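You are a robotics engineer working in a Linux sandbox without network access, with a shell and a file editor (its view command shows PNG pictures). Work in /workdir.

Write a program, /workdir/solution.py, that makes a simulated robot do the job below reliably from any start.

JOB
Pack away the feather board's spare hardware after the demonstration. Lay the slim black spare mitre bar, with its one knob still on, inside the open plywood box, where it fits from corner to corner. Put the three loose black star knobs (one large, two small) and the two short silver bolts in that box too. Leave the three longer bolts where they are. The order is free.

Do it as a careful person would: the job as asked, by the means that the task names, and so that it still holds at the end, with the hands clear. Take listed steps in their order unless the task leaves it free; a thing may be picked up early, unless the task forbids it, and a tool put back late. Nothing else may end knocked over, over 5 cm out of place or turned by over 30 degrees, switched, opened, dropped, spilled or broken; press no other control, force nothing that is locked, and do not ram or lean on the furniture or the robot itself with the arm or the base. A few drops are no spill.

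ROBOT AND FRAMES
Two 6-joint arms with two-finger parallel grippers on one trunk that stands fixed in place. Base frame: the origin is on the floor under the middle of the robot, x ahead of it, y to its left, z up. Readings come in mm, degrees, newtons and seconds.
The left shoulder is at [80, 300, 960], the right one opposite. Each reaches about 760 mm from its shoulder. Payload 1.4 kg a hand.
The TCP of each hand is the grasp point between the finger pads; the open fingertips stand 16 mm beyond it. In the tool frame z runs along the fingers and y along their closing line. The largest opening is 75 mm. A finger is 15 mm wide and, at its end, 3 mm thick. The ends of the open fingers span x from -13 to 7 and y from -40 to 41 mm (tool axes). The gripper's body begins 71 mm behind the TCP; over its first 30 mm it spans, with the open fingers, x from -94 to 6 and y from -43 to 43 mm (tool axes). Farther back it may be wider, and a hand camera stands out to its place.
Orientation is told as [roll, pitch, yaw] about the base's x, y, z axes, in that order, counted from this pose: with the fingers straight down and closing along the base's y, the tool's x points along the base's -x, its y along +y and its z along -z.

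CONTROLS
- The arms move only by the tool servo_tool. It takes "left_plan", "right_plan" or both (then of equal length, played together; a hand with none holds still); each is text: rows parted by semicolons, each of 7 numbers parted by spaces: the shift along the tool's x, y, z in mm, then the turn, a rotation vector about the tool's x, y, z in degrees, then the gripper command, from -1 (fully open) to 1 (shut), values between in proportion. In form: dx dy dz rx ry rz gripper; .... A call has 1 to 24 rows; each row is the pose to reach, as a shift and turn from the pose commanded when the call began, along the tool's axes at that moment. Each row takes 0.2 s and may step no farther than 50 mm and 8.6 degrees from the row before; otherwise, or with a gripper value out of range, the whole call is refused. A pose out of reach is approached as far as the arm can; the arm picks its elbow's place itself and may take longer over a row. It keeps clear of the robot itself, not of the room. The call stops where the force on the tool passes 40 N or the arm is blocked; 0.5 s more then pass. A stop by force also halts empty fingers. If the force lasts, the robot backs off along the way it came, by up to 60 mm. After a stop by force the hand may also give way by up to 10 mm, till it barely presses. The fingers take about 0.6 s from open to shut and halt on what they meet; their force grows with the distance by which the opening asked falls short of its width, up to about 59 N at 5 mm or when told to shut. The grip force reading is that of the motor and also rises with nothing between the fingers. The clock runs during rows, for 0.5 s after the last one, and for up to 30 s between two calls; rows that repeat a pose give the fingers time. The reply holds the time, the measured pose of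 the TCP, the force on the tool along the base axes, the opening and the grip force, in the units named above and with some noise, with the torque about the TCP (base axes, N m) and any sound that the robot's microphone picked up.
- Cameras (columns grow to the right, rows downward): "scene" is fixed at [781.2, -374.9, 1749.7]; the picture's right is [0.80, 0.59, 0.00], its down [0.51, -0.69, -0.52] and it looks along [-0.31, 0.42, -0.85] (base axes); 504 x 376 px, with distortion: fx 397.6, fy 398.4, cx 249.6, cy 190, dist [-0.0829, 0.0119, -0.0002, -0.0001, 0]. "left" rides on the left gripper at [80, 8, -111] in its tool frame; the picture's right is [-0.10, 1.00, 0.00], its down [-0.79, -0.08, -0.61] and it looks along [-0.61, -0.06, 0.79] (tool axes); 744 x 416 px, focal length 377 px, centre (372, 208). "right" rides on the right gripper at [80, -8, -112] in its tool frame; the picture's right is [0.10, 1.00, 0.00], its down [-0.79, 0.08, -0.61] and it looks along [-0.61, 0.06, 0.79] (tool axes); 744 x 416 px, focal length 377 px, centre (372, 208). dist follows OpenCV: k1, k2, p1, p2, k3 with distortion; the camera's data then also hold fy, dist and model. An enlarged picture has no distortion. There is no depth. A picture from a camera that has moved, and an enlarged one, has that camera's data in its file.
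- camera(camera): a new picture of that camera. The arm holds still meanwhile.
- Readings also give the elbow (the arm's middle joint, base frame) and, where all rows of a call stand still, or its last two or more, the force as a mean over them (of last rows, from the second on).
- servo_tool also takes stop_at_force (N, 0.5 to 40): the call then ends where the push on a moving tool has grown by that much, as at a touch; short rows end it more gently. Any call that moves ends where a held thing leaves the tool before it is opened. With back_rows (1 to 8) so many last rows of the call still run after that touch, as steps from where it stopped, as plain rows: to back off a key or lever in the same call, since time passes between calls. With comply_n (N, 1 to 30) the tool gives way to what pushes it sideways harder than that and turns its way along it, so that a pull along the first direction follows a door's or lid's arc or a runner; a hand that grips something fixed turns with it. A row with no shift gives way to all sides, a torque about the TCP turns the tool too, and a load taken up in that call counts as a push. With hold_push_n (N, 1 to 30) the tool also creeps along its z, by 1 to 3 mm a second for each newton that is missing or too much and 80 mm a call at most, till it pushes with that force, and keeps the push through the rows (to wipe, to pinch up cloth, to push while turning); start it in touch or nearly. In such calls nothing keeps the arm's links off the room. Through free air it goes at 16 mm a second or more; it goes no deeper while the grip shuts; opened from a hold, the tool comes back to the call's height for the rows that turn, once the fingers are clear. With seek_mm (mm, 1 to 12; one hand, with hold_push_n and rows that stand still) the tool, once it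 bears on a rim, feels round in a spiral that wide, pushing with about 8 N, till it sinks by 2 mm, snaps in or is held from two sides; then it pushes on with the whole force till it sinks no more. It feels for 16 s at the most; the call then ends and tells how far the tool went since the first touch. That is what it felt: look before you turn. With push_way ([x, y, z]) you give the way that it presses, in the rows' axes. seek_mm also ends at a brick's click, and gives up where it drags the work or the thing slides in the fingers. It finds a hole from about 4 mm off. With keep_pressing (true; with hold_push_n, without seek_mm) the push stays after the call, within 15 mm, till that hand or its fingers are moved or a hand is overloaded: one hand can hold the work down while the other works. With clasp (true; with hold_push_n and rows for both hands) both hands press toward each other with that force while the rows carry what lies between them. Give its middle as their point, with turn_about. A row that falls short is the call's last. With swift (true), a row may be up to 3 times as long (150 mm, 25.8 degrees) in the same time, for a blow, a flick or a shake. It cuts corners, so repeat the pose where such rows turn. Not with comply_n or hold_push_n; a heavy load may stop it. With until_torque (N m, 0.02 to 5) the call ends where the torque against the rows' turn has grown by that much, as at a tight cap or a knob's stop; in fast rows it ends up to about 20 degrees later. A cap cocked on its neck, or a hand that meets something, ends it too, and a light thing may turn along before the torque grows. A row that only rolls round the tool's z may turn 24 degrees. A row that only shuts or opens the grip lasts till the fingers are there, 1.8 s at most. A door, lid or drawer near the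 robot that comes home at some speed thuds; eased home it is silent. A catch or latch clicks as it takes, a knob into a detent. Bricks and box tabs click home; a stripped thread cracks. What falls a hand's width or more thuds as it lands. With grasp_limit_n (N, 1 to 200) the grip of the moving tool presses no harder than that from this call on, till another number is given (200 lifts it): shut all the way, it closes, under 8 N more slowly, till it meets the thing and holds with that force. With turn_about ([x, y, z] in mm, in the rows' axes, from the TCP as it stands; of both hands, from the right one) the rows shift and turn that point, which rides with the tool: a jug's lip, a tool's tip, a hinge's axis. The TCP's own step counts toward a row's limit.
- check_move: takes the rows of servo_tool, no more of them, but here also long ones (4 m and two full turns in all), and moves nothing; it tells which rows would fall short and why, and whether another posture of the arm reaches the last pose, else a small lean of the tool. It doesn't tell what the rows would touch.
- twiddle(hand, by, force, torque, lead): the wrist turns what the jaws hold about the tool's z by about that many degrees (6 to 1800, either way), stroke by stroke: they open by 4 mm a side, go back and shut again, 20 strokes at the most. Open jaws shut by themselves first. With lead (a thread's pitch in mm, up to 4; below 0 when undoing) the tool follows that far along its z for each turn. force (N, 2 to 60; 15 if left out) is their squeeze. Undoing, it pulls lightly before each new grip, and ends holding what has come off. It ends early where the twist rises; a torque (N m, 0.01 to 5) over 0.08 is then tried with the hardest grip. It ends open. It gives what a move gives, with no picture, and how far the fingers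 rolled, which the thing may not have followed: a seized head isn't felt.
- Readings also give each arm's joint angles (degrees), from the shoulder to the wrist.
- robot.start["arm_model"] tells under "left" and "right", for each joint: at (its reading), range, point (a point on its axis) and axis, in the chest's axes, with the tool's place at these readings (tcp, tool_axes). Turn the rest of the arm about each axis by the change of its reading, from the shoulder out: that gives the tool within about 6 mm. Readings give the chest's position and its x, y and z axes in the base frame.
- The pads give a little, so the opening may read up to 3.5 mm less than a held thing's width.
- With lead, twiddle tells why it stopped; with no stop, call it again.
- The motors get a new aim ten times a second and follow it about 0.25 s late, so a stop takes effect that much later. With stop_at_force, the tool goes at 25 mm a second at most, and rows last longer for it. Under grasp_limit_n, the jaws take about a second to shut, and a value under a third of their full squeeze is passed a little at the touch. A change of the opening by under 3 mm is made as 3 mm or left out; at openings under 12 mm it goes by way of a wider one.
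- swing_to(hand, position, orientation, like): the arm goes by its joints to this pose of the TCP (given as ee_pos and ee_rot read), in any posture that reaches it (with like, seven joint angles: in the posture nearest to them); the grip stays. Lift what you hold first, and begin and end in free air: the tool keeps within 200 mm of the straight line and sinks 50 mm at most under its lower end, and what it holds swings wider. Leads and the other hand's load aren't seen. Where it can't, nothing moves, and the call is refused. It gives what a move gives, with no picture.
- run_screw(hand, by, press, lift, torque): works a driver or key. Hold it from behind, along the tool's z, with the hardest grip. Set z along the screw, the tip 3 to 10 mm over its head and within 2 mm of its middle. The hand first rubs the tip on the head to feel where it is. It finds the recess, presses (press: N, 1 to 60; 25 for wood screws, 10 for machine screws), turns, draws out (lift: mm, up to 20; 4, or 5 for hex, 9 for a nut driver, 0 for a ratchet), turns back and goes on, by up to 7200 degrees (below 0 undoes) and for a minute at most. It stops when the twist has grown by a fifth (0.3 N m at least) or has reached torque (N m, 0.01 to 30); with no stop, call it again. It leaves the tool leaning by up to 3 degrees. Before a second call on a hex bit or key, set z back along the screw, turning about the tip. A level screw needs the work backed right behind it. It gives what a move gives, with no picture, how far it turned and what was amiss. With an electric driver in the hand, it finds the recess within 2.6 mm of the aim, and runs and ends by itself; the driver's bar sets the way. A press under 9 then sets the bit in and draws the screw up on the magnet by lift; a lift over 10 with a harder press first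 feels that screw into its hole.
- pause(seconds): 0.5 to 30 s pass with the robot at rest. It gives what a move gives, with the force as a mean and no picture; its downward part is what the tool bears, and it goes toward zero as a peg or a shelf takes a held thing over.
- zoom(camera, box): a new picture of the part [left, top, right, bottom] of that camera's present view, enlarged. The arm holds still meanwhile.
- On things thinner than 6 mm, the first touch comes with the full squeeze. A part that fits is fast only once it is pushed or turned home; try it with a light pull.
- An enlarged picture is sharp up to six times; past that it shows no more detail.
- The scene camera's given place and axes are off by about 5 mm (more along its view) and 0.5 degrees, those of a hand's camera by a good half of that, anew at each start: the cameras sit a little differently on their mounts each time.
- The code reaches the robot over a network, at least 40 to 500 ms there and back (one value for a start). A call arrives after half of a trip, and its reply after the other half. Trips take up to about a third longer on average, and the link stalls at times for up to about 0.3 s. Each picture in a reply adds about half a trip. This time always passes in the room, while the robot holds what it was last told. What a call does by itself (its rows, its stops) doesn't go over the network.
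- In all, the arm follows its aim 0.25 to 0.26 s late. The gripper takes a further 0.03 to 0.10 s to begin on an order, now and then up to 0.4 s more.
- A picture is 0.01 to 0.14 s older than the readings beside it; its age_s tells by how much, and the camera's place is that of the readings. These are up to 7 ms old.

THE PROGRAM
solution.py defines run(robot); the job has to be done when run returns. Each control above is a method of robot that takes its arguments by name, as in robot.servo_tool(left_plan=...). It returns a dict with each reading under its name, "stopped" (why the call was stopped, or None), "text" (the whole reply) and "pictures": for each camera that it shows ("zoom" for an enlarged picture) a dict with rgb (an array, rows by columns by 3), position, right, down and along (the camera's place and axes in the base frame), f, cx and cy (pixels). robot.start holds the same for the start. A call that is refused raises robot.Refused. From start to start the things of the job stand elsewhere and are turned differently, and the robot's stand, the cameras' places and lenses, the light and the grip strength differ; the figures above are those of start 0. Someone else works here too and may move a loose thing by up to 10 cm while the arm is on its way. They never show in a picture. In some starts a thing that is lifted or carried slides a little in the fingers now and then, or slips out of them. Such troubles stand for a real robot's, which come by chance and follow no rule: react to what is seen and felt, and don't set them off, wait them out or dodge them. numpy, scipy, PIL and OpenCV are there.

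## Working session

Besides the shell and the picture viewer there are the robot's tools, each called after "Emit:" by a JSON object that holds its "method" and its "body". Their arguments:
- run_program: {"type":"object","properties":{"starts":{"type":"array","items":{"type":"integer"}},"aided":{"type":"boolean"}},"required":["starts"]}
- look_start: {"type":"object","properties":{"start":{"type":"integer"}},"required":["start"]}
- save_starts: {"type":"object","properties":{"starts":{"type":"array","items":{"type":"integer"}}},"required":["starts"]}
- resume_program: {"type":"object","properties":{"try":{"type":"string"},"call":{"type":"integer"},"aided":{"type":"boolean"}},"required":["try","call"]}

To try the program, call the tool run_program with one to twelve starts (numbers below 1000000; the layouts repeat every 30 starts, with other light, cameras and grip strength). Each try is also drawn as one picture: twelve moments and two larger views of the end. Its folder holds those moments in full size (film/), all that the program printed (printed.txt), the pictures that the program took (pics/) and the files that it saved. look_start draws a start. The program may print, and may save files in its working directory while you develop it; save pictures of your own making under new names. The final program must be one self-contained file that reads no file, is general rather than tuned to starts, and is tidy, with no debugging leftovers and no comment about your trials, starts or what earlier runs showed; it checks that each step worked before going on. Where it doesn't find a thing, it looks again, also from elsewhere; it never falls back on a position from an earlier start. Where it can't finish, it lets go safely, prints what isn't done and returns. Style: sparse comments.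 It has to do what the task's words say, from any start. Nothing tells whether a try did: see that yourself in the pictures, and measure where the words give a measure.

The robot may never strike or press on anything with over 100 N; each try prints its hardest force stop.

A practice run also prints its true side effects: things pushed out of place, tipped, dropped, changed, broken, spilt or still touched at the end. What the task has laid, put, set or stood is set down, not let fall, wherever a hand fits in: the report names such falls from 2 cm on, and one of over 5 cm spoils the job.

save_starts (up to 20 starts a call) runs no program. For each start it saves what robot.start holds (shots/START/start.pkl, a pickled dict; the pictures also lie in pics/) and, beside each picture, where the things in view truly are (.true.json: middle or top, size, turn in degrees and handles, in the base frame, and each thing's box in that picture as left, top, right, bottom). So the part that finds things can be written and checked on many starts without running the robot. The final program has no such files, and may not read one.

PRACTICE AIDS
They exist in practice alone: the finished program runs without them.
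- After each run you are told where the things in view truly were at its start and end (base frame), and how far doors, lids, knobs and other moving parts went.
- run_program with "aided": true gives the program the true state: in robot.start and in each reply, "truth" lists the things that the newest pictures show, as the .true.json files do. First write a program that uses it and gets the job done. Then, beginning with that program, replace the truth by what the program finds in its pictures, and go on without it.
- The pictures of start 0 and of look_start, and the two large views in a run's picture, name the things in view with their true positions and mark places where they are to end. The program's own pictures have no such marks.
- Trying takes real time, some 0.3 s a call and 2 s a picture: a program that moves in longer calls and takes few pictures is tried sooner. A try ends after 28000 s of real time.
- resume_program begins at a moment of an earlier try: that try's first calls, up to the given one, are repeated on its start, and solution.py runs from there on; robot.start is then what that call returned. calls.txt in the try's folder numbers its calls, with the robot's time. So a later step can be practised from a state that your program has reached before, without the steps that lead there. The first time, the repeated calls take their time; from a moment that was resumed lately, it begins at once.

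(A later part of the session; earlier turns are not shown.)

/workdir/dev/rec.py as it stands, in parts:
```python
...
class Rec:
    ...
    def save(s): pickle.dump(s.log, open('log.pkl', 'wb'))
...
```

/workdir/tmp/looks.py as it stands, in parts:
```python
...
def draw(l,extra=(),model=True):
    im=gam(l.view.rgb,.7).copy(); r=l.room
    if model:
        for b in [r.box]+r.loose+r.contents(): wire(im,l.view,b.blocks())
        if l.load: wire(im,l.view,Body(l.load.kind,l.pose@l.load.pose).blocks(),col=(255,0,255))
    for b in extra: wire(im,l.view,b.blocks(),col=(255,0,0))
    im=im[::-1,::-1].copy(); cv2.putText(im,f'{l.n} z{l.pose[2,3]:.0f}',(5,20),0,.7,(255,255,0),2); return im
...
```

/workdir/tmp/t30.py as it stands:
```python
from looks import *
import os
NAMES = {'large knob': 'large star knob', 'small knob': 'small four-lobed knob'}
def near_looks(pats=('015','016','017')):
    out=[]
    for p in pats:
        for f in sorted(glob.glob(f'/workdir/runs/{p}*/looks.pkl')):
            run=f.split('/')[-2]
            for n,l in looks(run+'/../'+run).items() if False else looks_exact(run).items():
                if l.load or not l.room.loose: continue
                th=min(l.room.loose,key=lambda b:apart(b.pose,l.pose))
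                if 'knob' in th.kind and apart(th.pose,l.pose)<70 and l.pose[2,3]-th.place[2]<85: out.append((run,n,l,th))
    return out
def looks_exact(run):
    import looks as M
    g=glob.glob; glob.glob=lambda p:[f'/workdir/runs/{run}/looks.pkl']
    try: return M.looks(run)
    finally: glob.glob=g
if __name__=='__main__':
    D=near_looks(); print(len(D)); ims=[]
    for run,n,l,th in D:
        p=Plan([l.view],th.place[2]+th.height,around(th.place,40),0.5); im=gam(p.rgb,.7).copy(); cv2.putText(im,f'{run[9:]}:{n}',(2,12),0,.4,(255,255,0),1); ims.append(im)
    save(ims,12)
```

Emit:
{"method": "run_program", "body": {"starts": [9,22,29,12,14,1,5,18,11,3], "aided": true}}

```text
start 9: the program ran to its end; ended at 419 s after 281 calls; force stops 0; side effects: none; picture: runs/018_start9/film.png
truly, at the start (base frame, mm): spare mitre bar middle [639.0, 177.0, 918.0], turned 144.0 degrees; plywood box top [623.0, -21.0, 875.0], turned -176.0 degrees; large star knob middle [627.0, 260.0, 905.0], turned 110.0 degrees; plywood box middle [623.0, -21.0, 901.0], turned -176.0 degrees; small four-lobed knob middle [522.0, -299.0, 883.0], turned -46.0 degrees; small four-lobed knob middle [547.0, 320.0, 903.0], turned 152.0 degrees; short hex bolt middle [512.0, 153.0, 894.0], turned 179.0 degrees; short hex bolt middle [502.0, -168.0, 874.0], turned -180.0 degrees; threaded star knob middle [568.0, 228.0, 918.0], turned 144.0 degrees; walnut panel middle [677.0, 258.0, 880.0], turned 88.0 degrees; tall board far knob middle [620.0, -177.0, 1013.0], turned to 0.0 degrees (shut 0.0, open 270.0); hex bolt middle [685.0, 233.0, 894.0], turned -94.0 degrees; hex bolt middle [702.0, 260.0, 894.0], turned -102.0 degrees; hex bolt middle [708.0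, 280.0, 894.0], turned -116.0 degrees; tall board side knob middle [725.0, -154.0, 930.0], turned to 0.0 degrees (shut 0.0, open 270.0); tall board comb middle [746.0, -212.0, 939.0], slid to 0.0 (shut 0.0, open 9.0)
truly, at the end (base frame, mm): spare mitre bar middle [626.0, -31.0, 903.0], turned 148.0 degrees; plywood box top [623.0, -21.0, 875.0], turned -176.0 degrees; large star knob middle [622.0, -51.0, 890.0], turned 96.0 degrees; plywood box middle [623.0, -21.0, 901.0], turned -176.0 degrees; small four-lobed knob middle [627.0, 24.0, 888.0], turned -21.0 degrees; small four-lobed knob middle [575.0, -66.0, 888.0], turned 125.0 degrees; short hex bolt middle [680.0, -10.0, 879.0], turned -164.0 degrees; short hex bolt middle [582.0, -23.0, 885.0], turned 113.0 degrees; tall board far knob middle [620.0, -177.0, 1013.0], turned to 0.0 degrees (shut 0.0, open 270.0)
truly, parts that move: tall board far knob turns from 0 (shut) to 270 (open) degrees: 0 at the start, 0 to 0 on the way, 0 at the end; tall board side knob turns from 0 (shut) to 270 (open) degrees: 0 at the start, 0 to 0 on the way, 0 at the end; tall board comb slides from 0 (shut) to 9 (open) mm: 0 at the start, 0 to 0 on the way, 0 at the end; hold-down arm turns from 0 (shut) to 60 (open) degrees: -0 at the start, -0 to -0 on the way, -0 at the end; tall board near knob turns from 0 (shut) to 270 (open) degrees: 0 at the start, 0 to 0 on the way, 0 at the end; fence lock lever turns from 0 (shut) to 70 (open) degrees: -0 at the start, -0 to -0 on the way, -0 at the end; small board magnet knob turns from 0 (shut) to 180 (open) degrees: -0 at the start, -0 to -0 on the way, -0 at the end; flat board far knob turns from 0 (shut) to 270 (open) degrees: 0 at the start, 0 to 0 on the way, 0 at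 the end

start 22: the program ran to its end; ended at 372 s after 270 calls; force stops 0; side effects: none; picture: runs/018_start22/film.png
truly, at the start (base frame, mm): spare mitre bar middle [639.0, 177.0, 918.0], turned 144.0 degrees; large star knob middle [627.0, 260.0, 905.0], turned 110.0 degrees; plywood box middle [577.0, -31.0, 901.0], turned -11.0 degrees; small four-lobed knob middle [625.0, -275.0, 883.0], turned -57.0 degrees; small four-lobed knob middle [494.0, 261.0, 903.0], turned 80.0 degrees; short hex bolt middle [512.0, 153.0, 894.0], turned 179.0 degrees; short hex bolt middle [502.0, -168.0, 874.0], turned -180.0 degrees; threaded star knob middle [568.0, 228.0, 918.0], turned 144.0 degrees; walnut panel middle [677.0, 258.0, 880.0], turned 88.0 degrees; tall board far knob middle [620.0, -177.0, 1013.0], turned to 0.0 degrees (shut 0.0, open 270.0); hex bolt middle [685.0, 233.0, 894.0], turned -94.0 degrees; hex bolt middle [702.0, 260.0, 894.0], turned -102.0 degrees; hex bolt middle [708.0, 280.0, 894.0], turned -116.0 degrees; tall board comb middle [746.0, -212.0, 939.0], slid to 0.0 (shut 0.0, open 9.0); tall black feather board middle [747.0, -177.0, 944.0], turned -180.0 degrees; hold-down arm middle [722.0, -179.0, 1041.0], turned to -0.0 degrees (shut 0.0, open 60.0)
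truly, at the end (base frame, mm): spare mitre bar middle [580.0, -37.0, 903.0], turned 132.0 degrees; large star knob middle [546.0, -54.0, 890.0], turned 94.0 degrees; plywood box middle [577.0, -31.0, 901.0], turned -11.0 degrees; small four-lobed knob middle [657.0, -24.0, 888.0], turned -88.0 degrees; small four-lobed knob middle [599.0, 7.0, 888.0], turned 51.0 degrees; fence lock lever middle [327.0, 488.0, 772.0], turned to -0.0 degrees (shut 0.0, open 70.0); tall board far knob middle [620.0, -177.0, 1013.0], turned to 0.0 degrees (shut 0.0, open 270.0)
truly, parts that move: tall board far knob turns from 0 (shut) to 270 (open) degrees: 0 at the start, 0 to 0 on the way, 0 at the end; tall board comb slides from 0 (shut) to 9 (open) mm: 0 at the start, 0 to 0 on the way, 0 at the end; hold-down arm turns from 0 (shut) to 60 (open) degrees: -0 at the start, -0 to -0 on the way, -0 at the end; tall board near knob turns from 0 (shut) to 270 (open) degrees: 0 at the start, 0 to 0 on the way, 0 at the end; fence lock lever turns from 0 (shut) to 70 (open) degrees: -0 at the start, -0 to -0 on the way, -0 at the end; tall board side knob turns from 0 (shut) to 270 (open) degrees: 0 at the start, 0 to 0 on the way, 0 at the end; small board magnet knob turns from 0 (shut) to 180 (open) degrees: -0 at the start, -0 to -0 on the way, -0 at the end; rip fence slides from -90 (shut) to 360 (open) mm: 0 at the start, 0 to 0 on the way, 0 at the end

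start 29: the program ran to its end; ended at 351 s after 259 calls; force stops 0; side effects: none; picture: runs/018_start29/film.png
truly, at the start (base frame, mm): spare mitre bar middle [639.0, 227.0, 918.0], turned 144.0 degrees; plywood box top [635.0, 35.0, 875.0], turned -91.0 degrees; large star knob middle [627.0, 310.0, 905.0], turned 110.0 degrees; plywood box middle [635.0, 35.0, 901.0], turned -91.0 degrees; small four-lobed knob middle [651.0, -208.0, 883.0], turned -2.0 degrees; small four-lobed knob middle [591.0, 402.0, 903.0], turned 85.0 degrees; short hex bolt middle [512.0, 203.0, 894.0], turned 179.0 degrees; short hex bolt middle [502.0, -118.0, 874.0], turned -180.0 degrees; threaded star knob middle [568.0, 278.0, 918.0], turned 144.0 degrees; fence lock lever middle [327.0, 538.0, 772.0], turned to -0.0 degrees (shut 0.0, open 70.0); walnut panel middle [677.0, 308.0, 880.0], turned 88.0 degrees; hex bolt middle [685.0, 283.0, 894.0], turned -94.0 degrees; tall board far knob middle [620.0, -127.0, 1013.0], turned to 0.0 degrees (shut 0.0, open 270.0); hex bolt middle [702.0, 310.0, 894.0], turned -102.0 degrees; hex bolt middle [708.0, 330.0, 894.0], turned -116.0 degrees; tall board comb middle [746.0, -162.0, 939.0], slid to 0.0 (shut 0.0, open 9.0)
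truly, at the end (base frame, mm): spare mitre bar middle [641.0, 40.0, 903.0], turned 128.0 degrees; plywood box top [635.0, 35.0, 875.0], turned -91.0 degrees; large star knob middle [677.0, 68.0, 890.0], turned 120.0 degrees; plywood box middle [635.0, 35.0, 901.0], turned -91.0 degrees; small four-lobed knob middle [612.0, 35.0, 888.0], turned -39.0 degrees; small four-lobed knob middle [639.0, -27.0, 888.0], turned 25.0 degrees; short hex bolt middle [611.0, -47.0, 880.0], turned -121.0 degrees; short hex bolt middle [586.0, -6.0, 880.0], turned 123.0 degrees; fence lock lever middle [327.0, 538.0, 772.0], turned to -0.0 degrees (shut 0.0, open 70.0)
truly, parts that move: fence lock lever turns from 0 (shut) to 70 (open) degrees: -0 at the start, -0 to -0 on the way, -0 at the end; tall board far knob turns from 0 (shut) to 270 (open) degrees: 0 at the start, 0 to 0 on the way, 0 at the end; tall board comb slides from 0 (shut) to 9 (open) mm: 0 at the start, 0 to 0 on the way, 0 at the end; tall board side knob turns from 0 (shut) to 270 (open) degrees: 0 at the start, 0 to 0 on the way, 0 at the end; hold-down arm turns from 0 (shut) to 60 (open) degrees: -0 at the start, -0 to -0 on the way, -0 at the end; flat board far knob turns from 0 (shut) to 270 (open) degrees: 0 at the start, 0 to 0 on the way, 0 at the end; small board magnet knob turns from 0 (shut) to 180 (open) degrees: -0 at the start, -0 to -0 on the way, -0 at the end; small magnetic board comb slides from 0 (shut) to 8 (open) mm: -0 at the start, -0 to -0 on the way, -0 at the end

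start 12: the program ran to its end; ended at 406 s after 260 calls; force stops 0; side effects: none; picture: runs/018_start12/film.png
truly, at the start (base frame, mm): spare mitre bar middle [639.0, 127.0, 918.0], turned 144.0 degrees; plywood box top [579.0, -69.0, 875.0], turned -7.0 degrees; large star knob middle [627.0, 210.0, 905.0], turned 110.0 degrees; plywood box middle [579.0, -69.0, 901.0], turned -7.0 degrees; small four-lobed knob middle [603.0, -315.0, 883.0], turned -92.0 degrees; small four-lobed knob middle [503.0, 292.0, 903.0], turned -69.0 degrees; short hex bolt middle [512.0, 103.0, 894.0], turned 179.0 degrees; short hex bolt middle [502.0, -218.0, 874.0], turned -180.0 degrees; fence lock lever middle [327.0, 438.0, 772.0], turned to -0.0 degrees (shut 0.0, open 70.0); threaded star knob middle [568.0, 178.0, 918.0], turned 144.0 degrees; tall board far knob middle [620.0, -227.0, 1013.0], turned to 0.0 degrees (shut 0.0, open 270.0); walnut panel middle [677.0, 208.0, 880.0], turned 88.0 degrees; hex bolt middle [685.0, 183.0, 894.0], turned -94.0 degrees; hex bolt middle [708.0, 230.0, 894.0], turned -116.0 degrees; hex bolt middle [702.0, 210.0, 894.0], turned -102.0 degrees; plywood board middle [644.0, 553.0, 879.0], turned 90.0 degrees
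truly, at the end (base frame, mm): spare mitre bar middle [590.0, -82.0, 903.0], turned 137.0 degrees; plywood box top [584.0, -75.0, 875.0], turned -6.0 degrees; large star knob middle [568.0, -95.0, 893.0], turned 101.0 degrees; plywood box middle [584.0, -75.0, 901.0], turned -6.0 degrees; small four-lobed knob middle [639.0, -65.0, 888.0], turned -82.0 degrees; small four-lobed knob middle [518.0, -121.0, 890.0], turned -130.0 degrees; short hex bolt middle [601.0, -40.0, 880.0], turned -128.0 degrees; short hex bolt middle [521.0, -74.0, 880.0], turned 96.0 degrees; fence lock lever middle [327.0, 438.0, 772.0], turned to -0.0 degrees (shut 0.0, open 70.0); tall board far knob middle [620.0, -227.0, 1013.0], turned to 0.0 degrees (shut 0.0, open 270.0); teal board fifth feather middle [565.0, 683.0, 880.0], turned to 0.0 degrees (shut 0.0, open 14.0); plywood board middle [644.0, 553.0, 879.0], turned 90.0 degrees; teal board fourth feather middle [589.0, 683.0, 880.0], turned to 0.0 degrees (shut 0.0, open 14.0)
truly, parts that move: fence lock lever turns from 0 (shut) to 70 (open) degrees: -0 at the start, -0 to -0 on the way, -0 at the end; tall board far knob turns from 0 (shut) to 270 (open) degrees: 0 at the start, 0 to 0 on the way, 0 at the end; tall board comb slides from 0 (shut) to 9 (open) mm: 0 at the start, 0 to 0 on the way, 0 at the end; hold-down arm turns from 0 (shut) to 60 (open) degrees: -0 at the start, -0 to -0 on the way, -0 at the end; teal board fifth feather turns from 0 (shut) to 14 (open) degrees: 0 at the start, 0 to 0 on the way, 0 at the end; tall board near knob turns from 0 (shut) to 270 (open) degrees: 0 at the start, 0 to 0 on the way, 0 at the end; teal board fourth feather turns from 0 (shut) to 14 (open) degrees: 0 at the start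, 0 to 0 on the way, 0 at the end; tall board side knob turns from 0 (shut) to 270 (open) degrees: 0 at the start, 0 to 0 on the way, 0 at the end

start 14: the program ran to its end; ended at 493 s after 261 calls; force stops 0; side effects: none; picture: runs/018_start14/film.png
truly, at the start (base frame, mm): spare mitre bar middle [589.0, 227.0, 918.0], turned 144.0 degrees; plywood box top [508.0, 49.0, 875.0], turned 175.0 degrees; large star knob middle [577.0, 310.0, 905.0], turned 110.0 degrees; plywood box middle [508.0, 49.0, 901.0], turned 175.0 degrees; small four-lobed knob middle [467.0, -237.0, 883.0], turned -20.0 degrees; small four-lobed knob middle [497.0, 401.0, 903.0], turned -174.0 degrees; short hex bolt middle [462.0, 203.0, 894.0], turned 179.0 degrees; short hex bolt middle [452.0, -118.0, 874.0], turned -180.0 degrees; threaded star knob middle [518.0, 278.0, 918.0], turned 144.0 degrees; tall board far knob middle [570.0, -127.0, 1013.0], turned to 0.0 degrees (shut 0.0, open 270.0); walnut panel middle [627.0, 308.0, 880.0], turned 88.0 degrees; tall board comb middle [696.0, -162.0, 939.0], slid to 0.0 (shut 0.0, open 9.0); hex bolt middle [635.0, 283.0, 894.0], turned -94.0 degrees; tall board side knob middle [675.0, -104.0, 930.0], turned to 0.0 degrees (shut 0.0, open 270.0); tall black feather board middle [697.0, -127.0, 944.0], turned -180.0 degrees; hex bolt middle [652.0, 310.0, 894.0], turned -102.0 degrees
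truly, at the end (base frame, mm): spare mitre bar middle [512.0, 41.0, 903.0], turned 138.0 degrees; plywood box top [508.0, 49.0, 875.0], turned 175.0 degrees; large star knob middle [512.0, 11.0, 890.0], turned 39.0 degrees; plywood box middle [508.0, 49.0, 901.0], turned 175.0 degrees; small four-lobed knob middle [562.0, 53.0, 888.0], turned 11.0 degrees; small four-lobed knob middle [462.0, 24.0, 888.0], turned 109.0 degrees; short hex bolt middle [508.0, 103.0, 880.0], turned -115.0 degrees; short hex bolt middle [517.0, 70.0, 880.0], turned -148.0 degrees; threaded star knob middle [446.0, 99.0, 903.0], turned 138.0 degrees; walnut panel middle [627.0, 308.0, 880.0], turned 88.0 degrees; plywood board middle [594.0, 653.0, 879.0], turned 90.0 degrees; tall board far knob middle [570.0, -127.0, 1013.0], turned to 0.0 degrees (shut 0.0, open 270.0); hex bolt middle [635.0, 283.0, 894.0], turned -94.0 degrees
truly, parts that move: tall board far knob turns from 0 (shut) to 270 (open) degrees: 0 at the start, 0 to 0 on the way, 0 at the end; tall board comb slides from 0 (shut) to 9 (open) mm: 0 at the start, 0 to 0 on the way, 0 at the end; tall board side knob turns from 0 (shut) to 270 (open) degrees: 0 at the start, 0 to 0 on the way, 0 at the end; hold-down arm turns from 0 (shut) to 60 (open) degrees: -0 at the start, -0 to -0 on the way, -0 at the end; tall board near knob turns from 0 (shut) to 270 (open) degrees: 0 at the start, 0 to 0 on the way, 0 at the end; rip fence slides from -90 (shut) to 360 (open) mm: 0 at the start, 0 to 0 on the way, 0 at the end; small board magnet knob turns from 0 (shut) to 180 (open) degrees: -0 at the start, -0 to -0 on the way, -0 at the end; small magnetic board comb slides from 0 (shut) to 8 (open) mm: -0 at the start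, -0 to -0 on the way, -0 at the end

start 1: the program ran to its end; ended at 409 s after 255 calls; force stops 0; side effects: none; picture: runs/018_start1/film.png
truly, at the start (base frame, mm): spare mitre bar middle [589.0, 177.0, 918.0], turned 144.0 degrees; plywood box top [506.0, -27.0, 875.0], turned 94.0 degrees; large star knob middle [577.0, 260.0, 905.0], turned 110.0 degrees; plywood box middle [506.0, -27.0, 901.0], turned 94.0 degrees; small four-lobed knob middle [462.0, -278.0, 883.0], turned 138.0 degrees; small four-lobed knob middle [448.0, 324.0, 903.0], turned 105.0 degrees; short hex bolt middle [462.0, 153.0, 894.0], turned 179.0 degrees; short hex bolt middle [452.0, -168.0, 874.0], turned -180.0 degrees; fence lock lever middle [277.0, 488.0, 772.0], turned to -0.0 degrees (shut 0.0, open 70.0); threaded star knob middle [518.0, 228.0, 918.0], turned 144.0 degrees; tall board far knob middle [570.0, -177.0, 1013.0], turned to 0.0 degrees (shut 0.0, open 270.0); tall board comb middle [696.0, -212.0, 939.0], slid to 0.0 (shut 0.0, open 9.0); tall board side knob middle [675.0, -154.0, 930.0], turned to 0.0 degrees (shut 0.0, open 270.0); walnut panel middle [627.0, 258.0, 880.0], turned 88.0 degrees; tall black feather board middle [697.0, -177.0, 944.0], turned -180.0 degrees; hold-down arm middle [672.0, -179.0, 1041.0], turned to -0.0 degrees (shut 0.0, open 60.0)
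truly, at the end (base frame, mm): spare mitre bar middle [511.0, -29.0, 903.0], turned 132.0 degrees; plywood box top [506.0, -27.0, 875.0], turned 94.0 degrees; large star knob middle [549.0, -1.0, 890.0], turned 122.0 degrees; plywood box middle [506.0, -27.0, 901.0], turned 94.0 degrees; small four-lobed knob middle [462.0, -37.0, 888.0], turned 136.0 degrees; small four-lobed knob middle [495.0, -79.0, 888.0], turned 122.0 degrees; short hex bolt middle [501.0, 14.0, 880.0], turned -155.0 degrees; tall board far knob middle [570.0, -177.0, 1013.0], turned to 0.0 degrees (shut 0.0, open 270.0); plywood board middle [594.0, 603.0, 879.0], turned 90.0 degrees; teal board fifth feather middle [515.0, 733.0, 880.0], turned to 0.0 degrees (shut 0.0, open 14.0); walnut panel middle [627.0, 258.0, 880.0], turned 88.0 degrees
truly, parts that move: fence lock lever turns from 0 (shut) to 70 (open) degrees: -0 at the start, -0 to -0 on the way, -0 at the end; tall board far knob turns from 0 (shut) to 270 (open) degrees: 0 at the start, 0 to 0 on the way, 0 at the end; tall board comb slides from 0 (shut) to 9 (open) mm: 0 at the start, 0 to 0 on the way, 0 at the end; tall board side knob turns from 0 (shut) to 270 (open) degrees: 0 at the start, 0 to 0 on the way, 0 at the end; hold-down arm turns from 0 (shut) to 60 (open) degrees: -0 at the start, -0 to -0 on the way, -0 at the end; tall board near knob turns from 0 (shut) to 270 (open) degrees: 0 at the start, 0 to 0 on the way, 0 at the end; teal board fifth feather turns from 0 (shut) to 14 (open) degrees: 0 at the start, 0 to 0 on the way, 0 at the end; teal board fourth feather turns from 0 (shut) to 14 (open) degrees: 0 at the start, 0 to 0 on the way, 0 at the end

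start 5: the program ran to its end; ended at 436 s after 269 calls; force stops 0; side effects: none; picture: runs/018_start5/film.png
truly, at the start (base frame, mm): spare mitre bar middle [589.0, 177.0, 918.0], turned 144.0 degrees; plywood box top [510.0, -20.0, 875.0], turned 90.0 degrees; large star knob middle [577.0, 260.0, 905.0], turned 110.0 degrees; plywood box middle [510.0, -20.0, 901.0], turned 90.0 degrees; small four-lobed knob middle [561.0, -328.0, 883.0], turned -87.0 degrees; small four-lobed knob middle [468.0, 346.0, 903.0], turned 123.0 degrees; short hex bolt middle [462.0, 153.0, 894.0], turned 179.0 degrees; short hex bolt middle [452.0, -168.0, 874.0], turned -180.0 degrees; fence lock lever middle [277.0, 488.0, 772.0], turned to -0.0 degrees (shut 0.0, open 70.0); threaded star knob middle [518.0, 228.0, 918.0], turned 144.0 degrees; tall board far knob middle [570.0, -177.0, 1013.0], turned to 0.0 degrees (shut 0.0, open 270.0); tall board comb middle [696.0, -212.0, 939.0], slid to 0.0 (shut 0.0, open 9.0); tall board side knob middle [675.0, -154.0, 930.0], turned to 0.0 degrees (shut 0.0, open 270.0); walnut panel middle [627.0, 258.0, 880.0], turned 88.0 degrees; tall black feather board middle [697.0, -177.0, 944.0], turned -180.0 degrees; hold-down arm middle [672.0, -179.0, 1041.0], turned to -0.0 degrees (shut 0.0, open 60.0)
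truly, at the end (base frame, mm): spare mitre bar middle [513.0, -19.0, 903.0], turned 126.0 degrees; plywood box top [510.0, -20.0, 875.0], turned 90.0 degrees; large star knob middle [556.0, 9.0, 890.0], turned 128.0 degrees; plywood box middle [510.0, -20.0, 901.0], turned 90.0 degrees; small four-lobed knob middle [472.0, -20.0, 888.0], turned -51.0 degrees; small four-lobed knob middle [494.0, -65.0, 888.0], turned 108.0 degrees; short hex bolt middle [523.0, 37.0, 880.0], turned -172.0 degrees; short hex bolt middle [546.0, -70.0, 887.0], turned 161.0 degrees; tall board far knob middle [570.0, -177.0, 1013.0], turned to 0.0 degrees (shut 0.0, open 270.0); plywood board middle [594.0, 603.0, 879.0], turned 90.0 degrees; walnut panel middle [627.0, 258.0, 880.0], turned 88.0 degrees
truly, parts that move: fence lock lever turns from 0 (shut) to 70 (open) degrees: -0 at the start, -0 to -0 on the way, -0 at the end; tall board far knob turns from 0 (shut) to 270 (open) degrees: 0 at the start, 0 to 0 on the way, 0 at the end; tall board comb slides from 0 (shut) to 9 (open) mm: 0 at the start, 0 to 0 on the way, 0 at the end; tall board side knob turns from 0 (shut) to 270 (open) degrees: 0 at the start, 0 to 0 on the way, 0 at the end; hold-down arm turns from 0 (shut) to 60 (open) degrees: -0 at the start, -0 to -0 on the way, -0 at the end; tall board near knob turns from 0 (shut) to 270 (open) degrees: 0 at the start, 0 to 0 on the way, 0 at the end; flat board far knob turns from 0 (shut) to 270 (open) degrees: 0 at the start, 0 to 0 on the way, 0 at the end; small board magnet knob turns from 0 (shut) to 180 (open) degrees: -0 at the start, -0 to -0 on the way, -0 at the end

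start 18: the program ran to its end; ended at 492 s after 289 calls; force stops 1, the hardest at 40 N; side effects: none; picture: runs/018_start18/film.png
truly, at the start (base frame, mm): spare mitre bar middle [589.0, 77.0, 918.0], turned 144.0 degrees; plywood box top [569.0, -125.0, 875.0], turned -11.0 degrees; large star knob middle [577.0, 160.0, 905.0], turned 110.0 degrees; plywood box middle [569.0, -125.0, 901.0], turned -11.0 degrees; small four-lobed knob middle [431.0, -401.0, 883.0], turned 4.0 degrees; small four-lobed knob middle [513.0, 261.0, 903.0], turned -59.0 degrees; short hex bolt middle [462.0, 53.0, 894.0], turned 179.0 degrees; short hex bolt middle [452.0, -268.0, 874.0], turned -180.0 degrees; threaded star knob middle [518.0, 128.0, 918.0], turned 144.0 degrees; tall board far knob middle [570.0, -277.0, 1013.0], turned to 0.0 degrees (shut 0.0, open 270.0); fence lock lever middle [277.0, 388.0, 772.0], turned to -0.0 degrees (shut 0.0, open 70.0); walnut panel middle [627.0, 158.0, 880.0], turned 88.0 degrees; hex bolt middle [635.0, 133.0, 894.0], turned -94.0 degrees; hex bolt middle [652.0, 160.0, 894.0], turned -102.0 degrees; hex bolt middle [658.0, 180.0, 894.0], turned -116.0 degrees; tall board side knob middle [675.0, -254.0, 930.0], turned to 0.0 degrees (shut 0.0, open 270.0)
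truly, at the end (base frame, mm): spare mitre bar middle [572.0, -126.0, 903.0], turned 131.0 degrees; plywood box top [568.0, -124.0, 875.0], turned -11.0 degrees; large star knob middle [566.0, -149.0, 890.0], turned 92.0 degrees; plywood box middle [568.0, -124.0, 901.0], turned -11.0 degrees; small four-lobed knob middle [629.0, -114.0, 888.0], turned 57.0 degrees; small four-lobed knob middle [511.0, -146.0, 888.0], turned -159.0 degrees; short hex bolt middle [579.0, -93.0, 880.0], turned -144.0 degrees; short hex bolt middle [587.0, -66.0, 880.0], turned 95.0 degrees; fence lock lever middle [277.0, 388.0, 772.0], turned to -0.0 degrees (shut 0.0, open 70.0); tall board far knob middle [570.0, -277.0, 1013.0], turned to 0.0 degrees (shut 0.0, open 270.0); plywood board middle [594.0, 503.0, 879.0], turned 90.0 degrees
truly, parts that move: tall board far knob turns from 0 (shut) to 270 (open) degrees: 0 at the start, 0 to 0 on the way, 0 at the end; fence lock lever turns from 0 (shut) to 70 (open) degrees: -0 at the start, -0 to -0 on the way, -0 at the end; tall board side knob turns from 0 (shut) to 270 (open) degrees: 0 at the start, 0 to 0 on the way, 0 at the end; tall board comb slides from 0 (shut) to 9 (open) mm: 0 at the start, 0 to 0 on the way, 0 at the end; hold-down arm turns from 0 (shut) to 60 (open) degrees: -0 at the start, -0 to -0 on the way, -0 at the end; flat board far knob turns from 0 (shut) to 270 (open) degrees: 0 at the start, 0 to 0 on the way, 0 at the end; tall board near knob turns from 0 (shut) to 270 (open) degrees: 0 at the start, 0 to 0 on the way, 0 at the end; small board magnet knob turns from 0 (shut) to 180 (open) degrees: -0 at the start, -0 to -0 on the way, -0 at the end

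start 11: the program ran to its end; ended at 445 s after 277 calls; force stops 0; side effects: none; picture: runs/018_start11/film.png
truly, at the start (base frame, mm): spare mitre bar middle [589.0, 177.0, 918.0], turned 144.0 degrees; plywood box top [510.0, -20.0, 875.0], turned 90.0 degrees; large star knob middle [577.0, 260.0, 905.0], turned 110.0 degrees; plywood box middle [510.0, -20.0, 901.0], turned 90.0 degrees; small four-lobed knob middle [597.0, -313.0, 883.0], turned -143.0 degrees; small four-lobed knob middle [560.0, 334.0, 903.0], turned 89.0 degrees; short hex bolt middle [462.0, 153.0, 894.0], turned 179.0 degrees; short hex bolt middle [452.0, -168.0, 874.0], turned -180.0 degrees; fence lock lever middle [277.0, 488.0, 772.0], turned to -0.0 degrees (shut 0.0, open 70.0); threaded star knob middle [518.0, 228.0, 918.0], turned 144.0 degrees; tall board far knob middle [570.0, -177.0, 1013.0], turned to 0.0 degrees (shut 0.0, open 270.0); tall board comb middle [696.0, -212.0, 939.0], slid to 0.0 (shut 0.0, open 9.0); tall board side knob middle [675.0, -154.0, 930.0], turned to 0.0 degrees (shut 0.0, open 270.0); walnut panel middle [627.0, 258.0, 880.0], turned 88.0 degrees; tall black feather board middle [697.0, -177.0, 944.0], turned -180.0 degrees; hold-down arm middle [672.0, -179.0, 1041.0], turned to -0.0 degrees (shut 0.0, open 60.0)
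truly, at the end (base frame, mm): spare mitre bar middle [522.0, -20.0, 903.0], turned 126.0 degrees; plywood box top [511.0, -21.0, 875.0], turned 90.0 degrees; large star knob middle [556.0, 11.0, 890.0], turned 124.0 degrees; plywood box middle [511.0, -21.0, 901.0], turned 90.0 degrees; small four-lobed knob middle [472.0, -33.0, 888.0], turned -136.0 degrees; small four-lobed knob middle [496.0, -73.0, 888.0], turned 19.0 degrees; short hex bolt middle [517.0, -36.0, 886.0], turned -62.0 degrees; short hex bolt middle [534.0, -97.0, 880.0], turned 64.0 degrees; tall board far knob middle [570.0, -177.0, 1013.0], turned to 0.0 degrees (shut 0.0, open 270.0); plywood board middle [594.0, 603.0, 879.0], turned 90.0 degrees; walnut panel middle [627.0, 258.0, 880.0], turned 88.0 degrees
truly, parts that move: fence lock lever turns from 0 (shut) to 70 (open) degrees: -0 at the start, -0 to -0 on the way, -0 at the end; tall board far knob turns from 0 (shut) to 270 (open) degrees: 0 at the start, 0 to 0 on the way, 0 at the end; tall board comb slides from 0 (shut) to 9 (open) mm: 0 at the start, 0 to 0 on the way, 0 at the end; tall board side knob turns from 0 (shut) to 270 (open) degrees: 0 at the start, 0 to 0 on the way, 0 at the end; hold-down arm turns from 0 (shut) to 60 (open) degrees: -0 at the start, -0 to -0 on the way, -0 at the end; tall board near knob turns from 0 (shut) to 270 (open) degrees: 0 at the start, 0 to 0 on the way, 0 at the end; small board magnet knob turns from 0 (shut) to 180 (open) degrees: -0 at the start, -0 to -0 on the way, -0 at the end; rip fence slides from -90 (shut) to 360 (open) mm: 0 at the start, 0 to 0 on the way, 0 at the end

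start 3: the program ran to its end; ended at 473 s after 311 calls; force stops 0; side effects: none; picture: runs/018_start3/film.png
truly, at the start (base frame, mm): spare mitre bar middle [589.0, 177.0, 918.0], turned 144.0 degrees; plywood box top [510.0, -20.0, 875.0], turned 90.0 degrees; large star knob middle [577.0, 260.0, 905.0], turned 110.0 degrees; plywood box middle [510.0, -20.0, 901.0], turned 90.0 degrees; small four-lobed knob middle [480.0, -346.0, 883.0], turned -64.0 degrees; small four-lobed knob middle [557.0, 359.0, 903.0], turned 119.0 degrees; short hex bolt middle [462.0, 153.0, 894.0], turned 179.0 degrees; short hex bolt middle [452.0, -168.0, 874.0], turned -180.0 degrees; threaded star knob middle [518.0, 228.0, 918.0], turned 144.0 degrees; walnut panel middle [627.0, 258.0, 880.0], turned 88.0 degrees; tall board far knob middle [570.0, -177.0, 1013.0], turned to 0.0 degrees (shut 0.0, open 270.0); hex bolt middle [635.0, 233.0, 894.0], turned -94.0 degrees; hex bolt middle [652.0, 260.0, 894.0], turned -102.0 degrees; hex bolt middle [658.0, 280.0, 894.0], turned -116.0 degrees; tall board comb middle [696.0, -212.0, 939.0], slid to 0.0 (shut 0.0, open 9.0); tall board side knob middle [675.0, -154.0, 930.0], turned to 0.0 degrees (shut 0.0, open 270.0)
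truly, at the end (base frame, mm): spare mitre bar middle [588.0, 177.0, 918.0], turned 145.0 degrees; plywood box top [511.0, -15.0, 875.0], turned 89.0 degrees; large star knob middle [478.0, 18.0, 890.0], turned 132.0 degrees; plywood box middle [511.0, -15.0, 901.0], turned 89.0 degrees; small four-lobed knob middle [529.0, -40.0, 888.0], turned -3.0 degrees; small four-lobed knob middle [533.0, 29.0, 888.0], turned 126.0 degrees; short hex bolt middle [490.0, -65.0, 879.0], turned -129.0 degrees; short hex bolt middle [572.0, -87.0, 880.0], turned 5.0 degrees; fence lock lever middle [277.0, 488.0, 772.0], turned to -0.0 degrees (shut 0.0, open 70.0); threaded star knob middle [517.0, 228.0, 918.0], turned 145.0 degrees; tall board far knob middle [570.0, -177.0, 1013.0], turned to 0.0 degrees (shut 0.0, open 270.0); plywood board middle [594.0, 603.0, 879.0], turned 90.0 degrees; teal board fifth feather middle [515.0, 733.0, 880.0], turned to 0.0 degrees (shut 0.0, open 14.0); walnut panel middle [627.0, 258.0, 880.0], turned 88.0 degrees; teal board fourth feather middle [539.0, 733.0, 880.0], turned to 0.0 degrees (shut 0.0, open 14.0)
truly, parts that move: tall board far knob turns from 0 (shut) to 270 (open) degrees: 0 at the start, 0 to 0 on the way, 0 at the end; tall board comb slides from 0 (shut) to 9 (open) mm: 0 at the start, 0 to 0 on the way, 0 at the end; tall board side knob turns from 0 (shut) to 270 (open) degrees: 0 at the start, 0 to 0 on the way, 0 at the end; hold-down arm turns from 0 (shut) to 60 (open) degrees: -0 at the start, -0 to -0 on the way, -0 at the end; tall board near knob turns from 0 (shut) to 270 (open) degrees: 0 at the start, 0 to 0 on the way, 0 at the end; teal board fifth feather turns from 0 (shut) to 14 (open) degrees: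 0 at the start, 0 to 0 on the way, 0 at the end; teal board fourth feather turns from 0 (shut) to 14 (open) degrees: 0 at the start, 0 to 0 on the way, 0 at the end; fence lock lever turns from 0 (shut) to 70 (open) degrees: -0 at the start, -0 to -0 on the way, -0 at the end
```

```bash
cd /workdir; cat > tmp/s.sh <<'E'
#!/bin/bash
# s.sh RUN : troubles only
for f in /workdir/runs/$1*/notes.txt; do echo -n "$(basename $(dirname $f)): "; grep -E 'TROUBLE|BOX|END|Error|^   short' $f | sed -E 's/TROUBLE/!!/; s/the //g; s/\.//g' | tr -s ' ' | cut -c1-110 | awk '{k=$0; sub(/^\[[0-9]+\]/,"",k); if(k!=p) printf "%s; ", $0; else printf "+ "; p=k}'; echo; done
E
bash tmp/s.sh 018; grep -E "placing|held|grasp" runs/018_start3/notes.txt | head -12 | tr -s ' '
```

```text
018_start1: [255] END []; 
018_start11: [277] END []; 
018_start12: [260] END []; 
018_start14: [261] END []; 
018_start18: [47] !! stopped in row 2 (left hand): force on tool passed its limit at 40 N (readings are from after stop); c; [55] !! left arm does not get to its place; [289] END []; 
018_start22: [270] END []; 
018_start29: [259] END []; 
018_start3: [26] !! bar has moved; + + [74] !! fingers missed bar; [86] !! bar is not where it was seen; [99] !! bar has moved; [121] !! fingers missed bar; [311] END ['bar']; 
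018_start5: [269] END []; 
018_start9: [281] END []; 
[23] grasp bar [ 424. -182. 870.] yaw 90 cost 47 [-90. 12. 4.] 38.69 [3.5]
[31] grasp bar [ 424. -182. 870.] yaw 90 cost 47 [-90. 12. 4.] 37.82 [3.9]
[39] grasp bar [ 424. -182. 870.] yaw 90 cost 47 [-90. 15. 5.] 41.07 [1.7]
[57] grasp bar [ 424. -182. 870.] yaw 90 cost 83 [-90. 29. 10.] 40.57 [2.5]
[95] grasp bar [ 424. -203. 870.] yaw 90 cost 33 [-90. 41. 0.] 28.88 [5.9]
[106] grasp bar [ 424. -203. 870.] yaw 91 cost 39 [-89. 19. 5.] 30.52 [1.8]
[127] grasp large knob [582. 256. 890.] yaw 36 err [ 4.8 -3.6] true yaw 110 tilt 0 z [890.0, 920.0] cost 1 [-22. 30. -0.] 75.0 [25.9]
[141] placing large knob cost 24 [ 1. 28. -2.] [ 30.9 38.5 -57.5] [28.1]
[160] grasp small knob [561. 357. 890.] yaw 76 err [ 3.5 -2. ] true yaw 119 tilt 0 z [890.0, 917.0] cost 5 [ 2. 32. 4.] 65.25 [40.2]
[174] placing small knob cost 20 [11. 38. 1.] [ 46.7 -16.9 -57.1] [19.9]
[197] grasp small knob [ 484. -348. 870.] yaw 70 err [ 3.6 -2.2] true yaw -64 tilt 0 z [870.0, 897.0] cost 2 [-17. 27. 0.] 65.58 [52.6]
[210] placing small knob cost 1 [43. 27. -0.] [-23.3 -12.8 -57.9] [26.7]
```

```bash
cd /workdir && head -32 runs/018_start3/notes.txt | tr -s ' ' | cut -c1-140; echo; sed -n '/^\[3[4-9]\]/,/^\[6[0-9]\]/p' runs/018_start18/notes.txt | tr -s ' ' | cut -c1-170; cd tmp; python3 - <<'E'
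from t30 import *
K=looks_exact('018_start3'); ims=[draw(K[n]) for n in list(K)[3:6]]
K=looks_exact('018_start18'); print(list(K)); ims+=[draw(K[n]) for n in K if 36<n<62][:6]
save(ims,3,width=1900)
E
```

```text
[11] notice 0.96 bar [ 423.5 -181.5 870. ]
[11] notice 0.94 bar [593.4 175.2 890. ]
[11] notice 0.81 bar [ 423.3 -244. 870. ]
[11] notice 1.55 small knob [ 483.6 -348.2 870. ]
[11] notice 1.19 small knob [560.5 357. 890. ]
[11] notice 1.13 large knob [581.8 256.4 890. ]
[11] notice 1.18 long bolt [655. 256.2 890. ]
[11] notice 1.14 long bolt [660.4 279.6 890. ]
[11] notice 1.07 long bolt [638.6 229.8 890. ]
[11] notice 0.88 short bolt [ 458. -170.4 870. ]
[11] notice 0.83 short bolt [466.2 151. 890. ]
[11] notice 0.69 short bolt [524.4 251. 890. ]
[11] box [514. -22. 933.] yaw 90 err [ 3.9 -2.1] true yaw 90 tilt 0 z [870.0, 933.0] board [ 574. -179. 1022.] 0.0 panel [632.2 255.8 890. ]
[11] bar [ 424. -182. 870.] yaw 89
[11] small knob [ 484. -348. 870.] yaw 72 err [ 3.6 -2.2] true yaw -64 tilt 0 z [870.0, 897.0]
[11] small knob [561. 357. 890.] yaw 70 err [ 3.5 -2. ] true yaw 119 tilt 0 z [890.0, 917.0]
[11] large knob [582. 256. 890.] yaw 44 err [ 4.8 -3.6] true yaw 110 tilt 0 z [890.0, 920.0]
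[11] long bolt [655. 256. 890.] yaw -18 err [20. 23.2] true yaw -94 tilt 93 z [885.0, 904.0]
[11] long bolt [660. 280. 890.] yaw -30 err [ 8.4 19.6] true yaw -102 tilt 93 z [885.0, 904.0]
[11] long bolt [639. 230. 890.] yaw -15 err [ 3.6 -3.2] true yaw -94 tilt 93 z [885.0, 904.0]
[11] short bolt [524. 251. 890.] yaw -57
[11] short bolt [ 458. -170. 870.] yaw -96 err [ 6. -2.4] true yaw -180 tilt 95 z [865.0, 884.0]
[11] short bolt [466. 151. 890.] yaw 102 err [ 4.2 -2. ] true yaw 179 tilt 95 z [884.0, 904.0]
[14] cal right [ 347.4 -124.7 1095.4] 1.0 288 [ 1.6 1.1 0.5 -1.9 -2.2 1.8]
[17] cal right [ 428.9 -161.4 1028.3] 1.0 287 [-1.3 -0.7 0.1 0. -0.3 -0.1]
[20] cal right [ 349. -31.3 1061.1] 1.0 284 [ 3.5 0.4 -1.3 -0.3 0.2 0.1]
[22] bar fit 0.46 73
[23] grasp bar [ 424. -182. 870.] yaw 90 cost 47 [-90. 12. 4.] 38.69 [3.5]
[26] bar fit 0.29 49
[26] found []
[26] TROUBLE the bar has moved
[30] bar fit 0.46 71

[34] step [ 0.9 0.2 -0.1] -0.35
[35] step [ 1.8 -1.2 3.8] 3.94
[36] step [ 4.4 -2.2 8.2] 4.36
[37] touched [ 5.2 -1.4 -2.6 -0.7 -2. -0. ]
[39] gripped 17.4 [ 4.9 -1.3 -1.2 -0.7 -2. -0. ]
[42] held 0.67 62 [ 1.5 1. -0.9 0.1 0.7 0. ]
[42] placing bar cost 16 [-47. 47. 2.] [ -0.5 5.3 -55. ] [20.]
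[44] held 0.6 62 [ 3.1 1.1 0.4 0. 1.1 -0.1]
[44] rim 0.99 165 [-1.7 2.9 -2.6 -0.3 0.1 -0.2]
[47] short t: 86.3
left_ee_pos: [542.0, -117.6, 959.2]
left_ee_rot: [-0.4, -46.5, -47.0]
left_contact_force: [-9.9, 7.5, -3.9]
left_moment: [0.2, 0.26, -0.05]
left_opening: 17.4
left_grasp_force: 59.0
left_joint
[47] TROUBLE stopped in row 2 (left hand): the force on the tool passed its limit at 40 N (the readings are from after the stop); the commanded pose is now the measured o
[50] placing bar cost 18 [-48. 48. 5.] [ -2.9 2.2 -51.6] [19.5]
[52] held 0.68 73 [ 1.1 -0.2 1.5 0.4 0.5 -0. ]
[52] rim 0.99 186 [-2.3 1.2 -2.5 -0.3 0.1 -0.3]
[55] TROUBLE the left arm does not get to its place
[57] placing bar cost 21 [-48. 48. 5.] [ -2.7 2.5 -49.9] [19.9]
[59] held 0.7 78 [-1.3 -1. -1.1 0.1 -3.4 0. ]
[59] rim 0.98 179 [-3.4 0.2 -3.2 -0.2 0.1 -0.4]
[63] held 0.68 76 [-0.3 0.7 -0.5 0.1 -0.1 0.1]
[16, 19, 22, 25, 29, 42, 44, 52, 59, 63, 76, 78, 84, 101, 103, 106, 120, 122, 126, 138, 140, 142, 153, 157, 160, 163, 166, 171, 181, 183, 187, 200, 211, 216, 229, 231, 235, 248, 252, 257, 269, 271, 275, 288]
```

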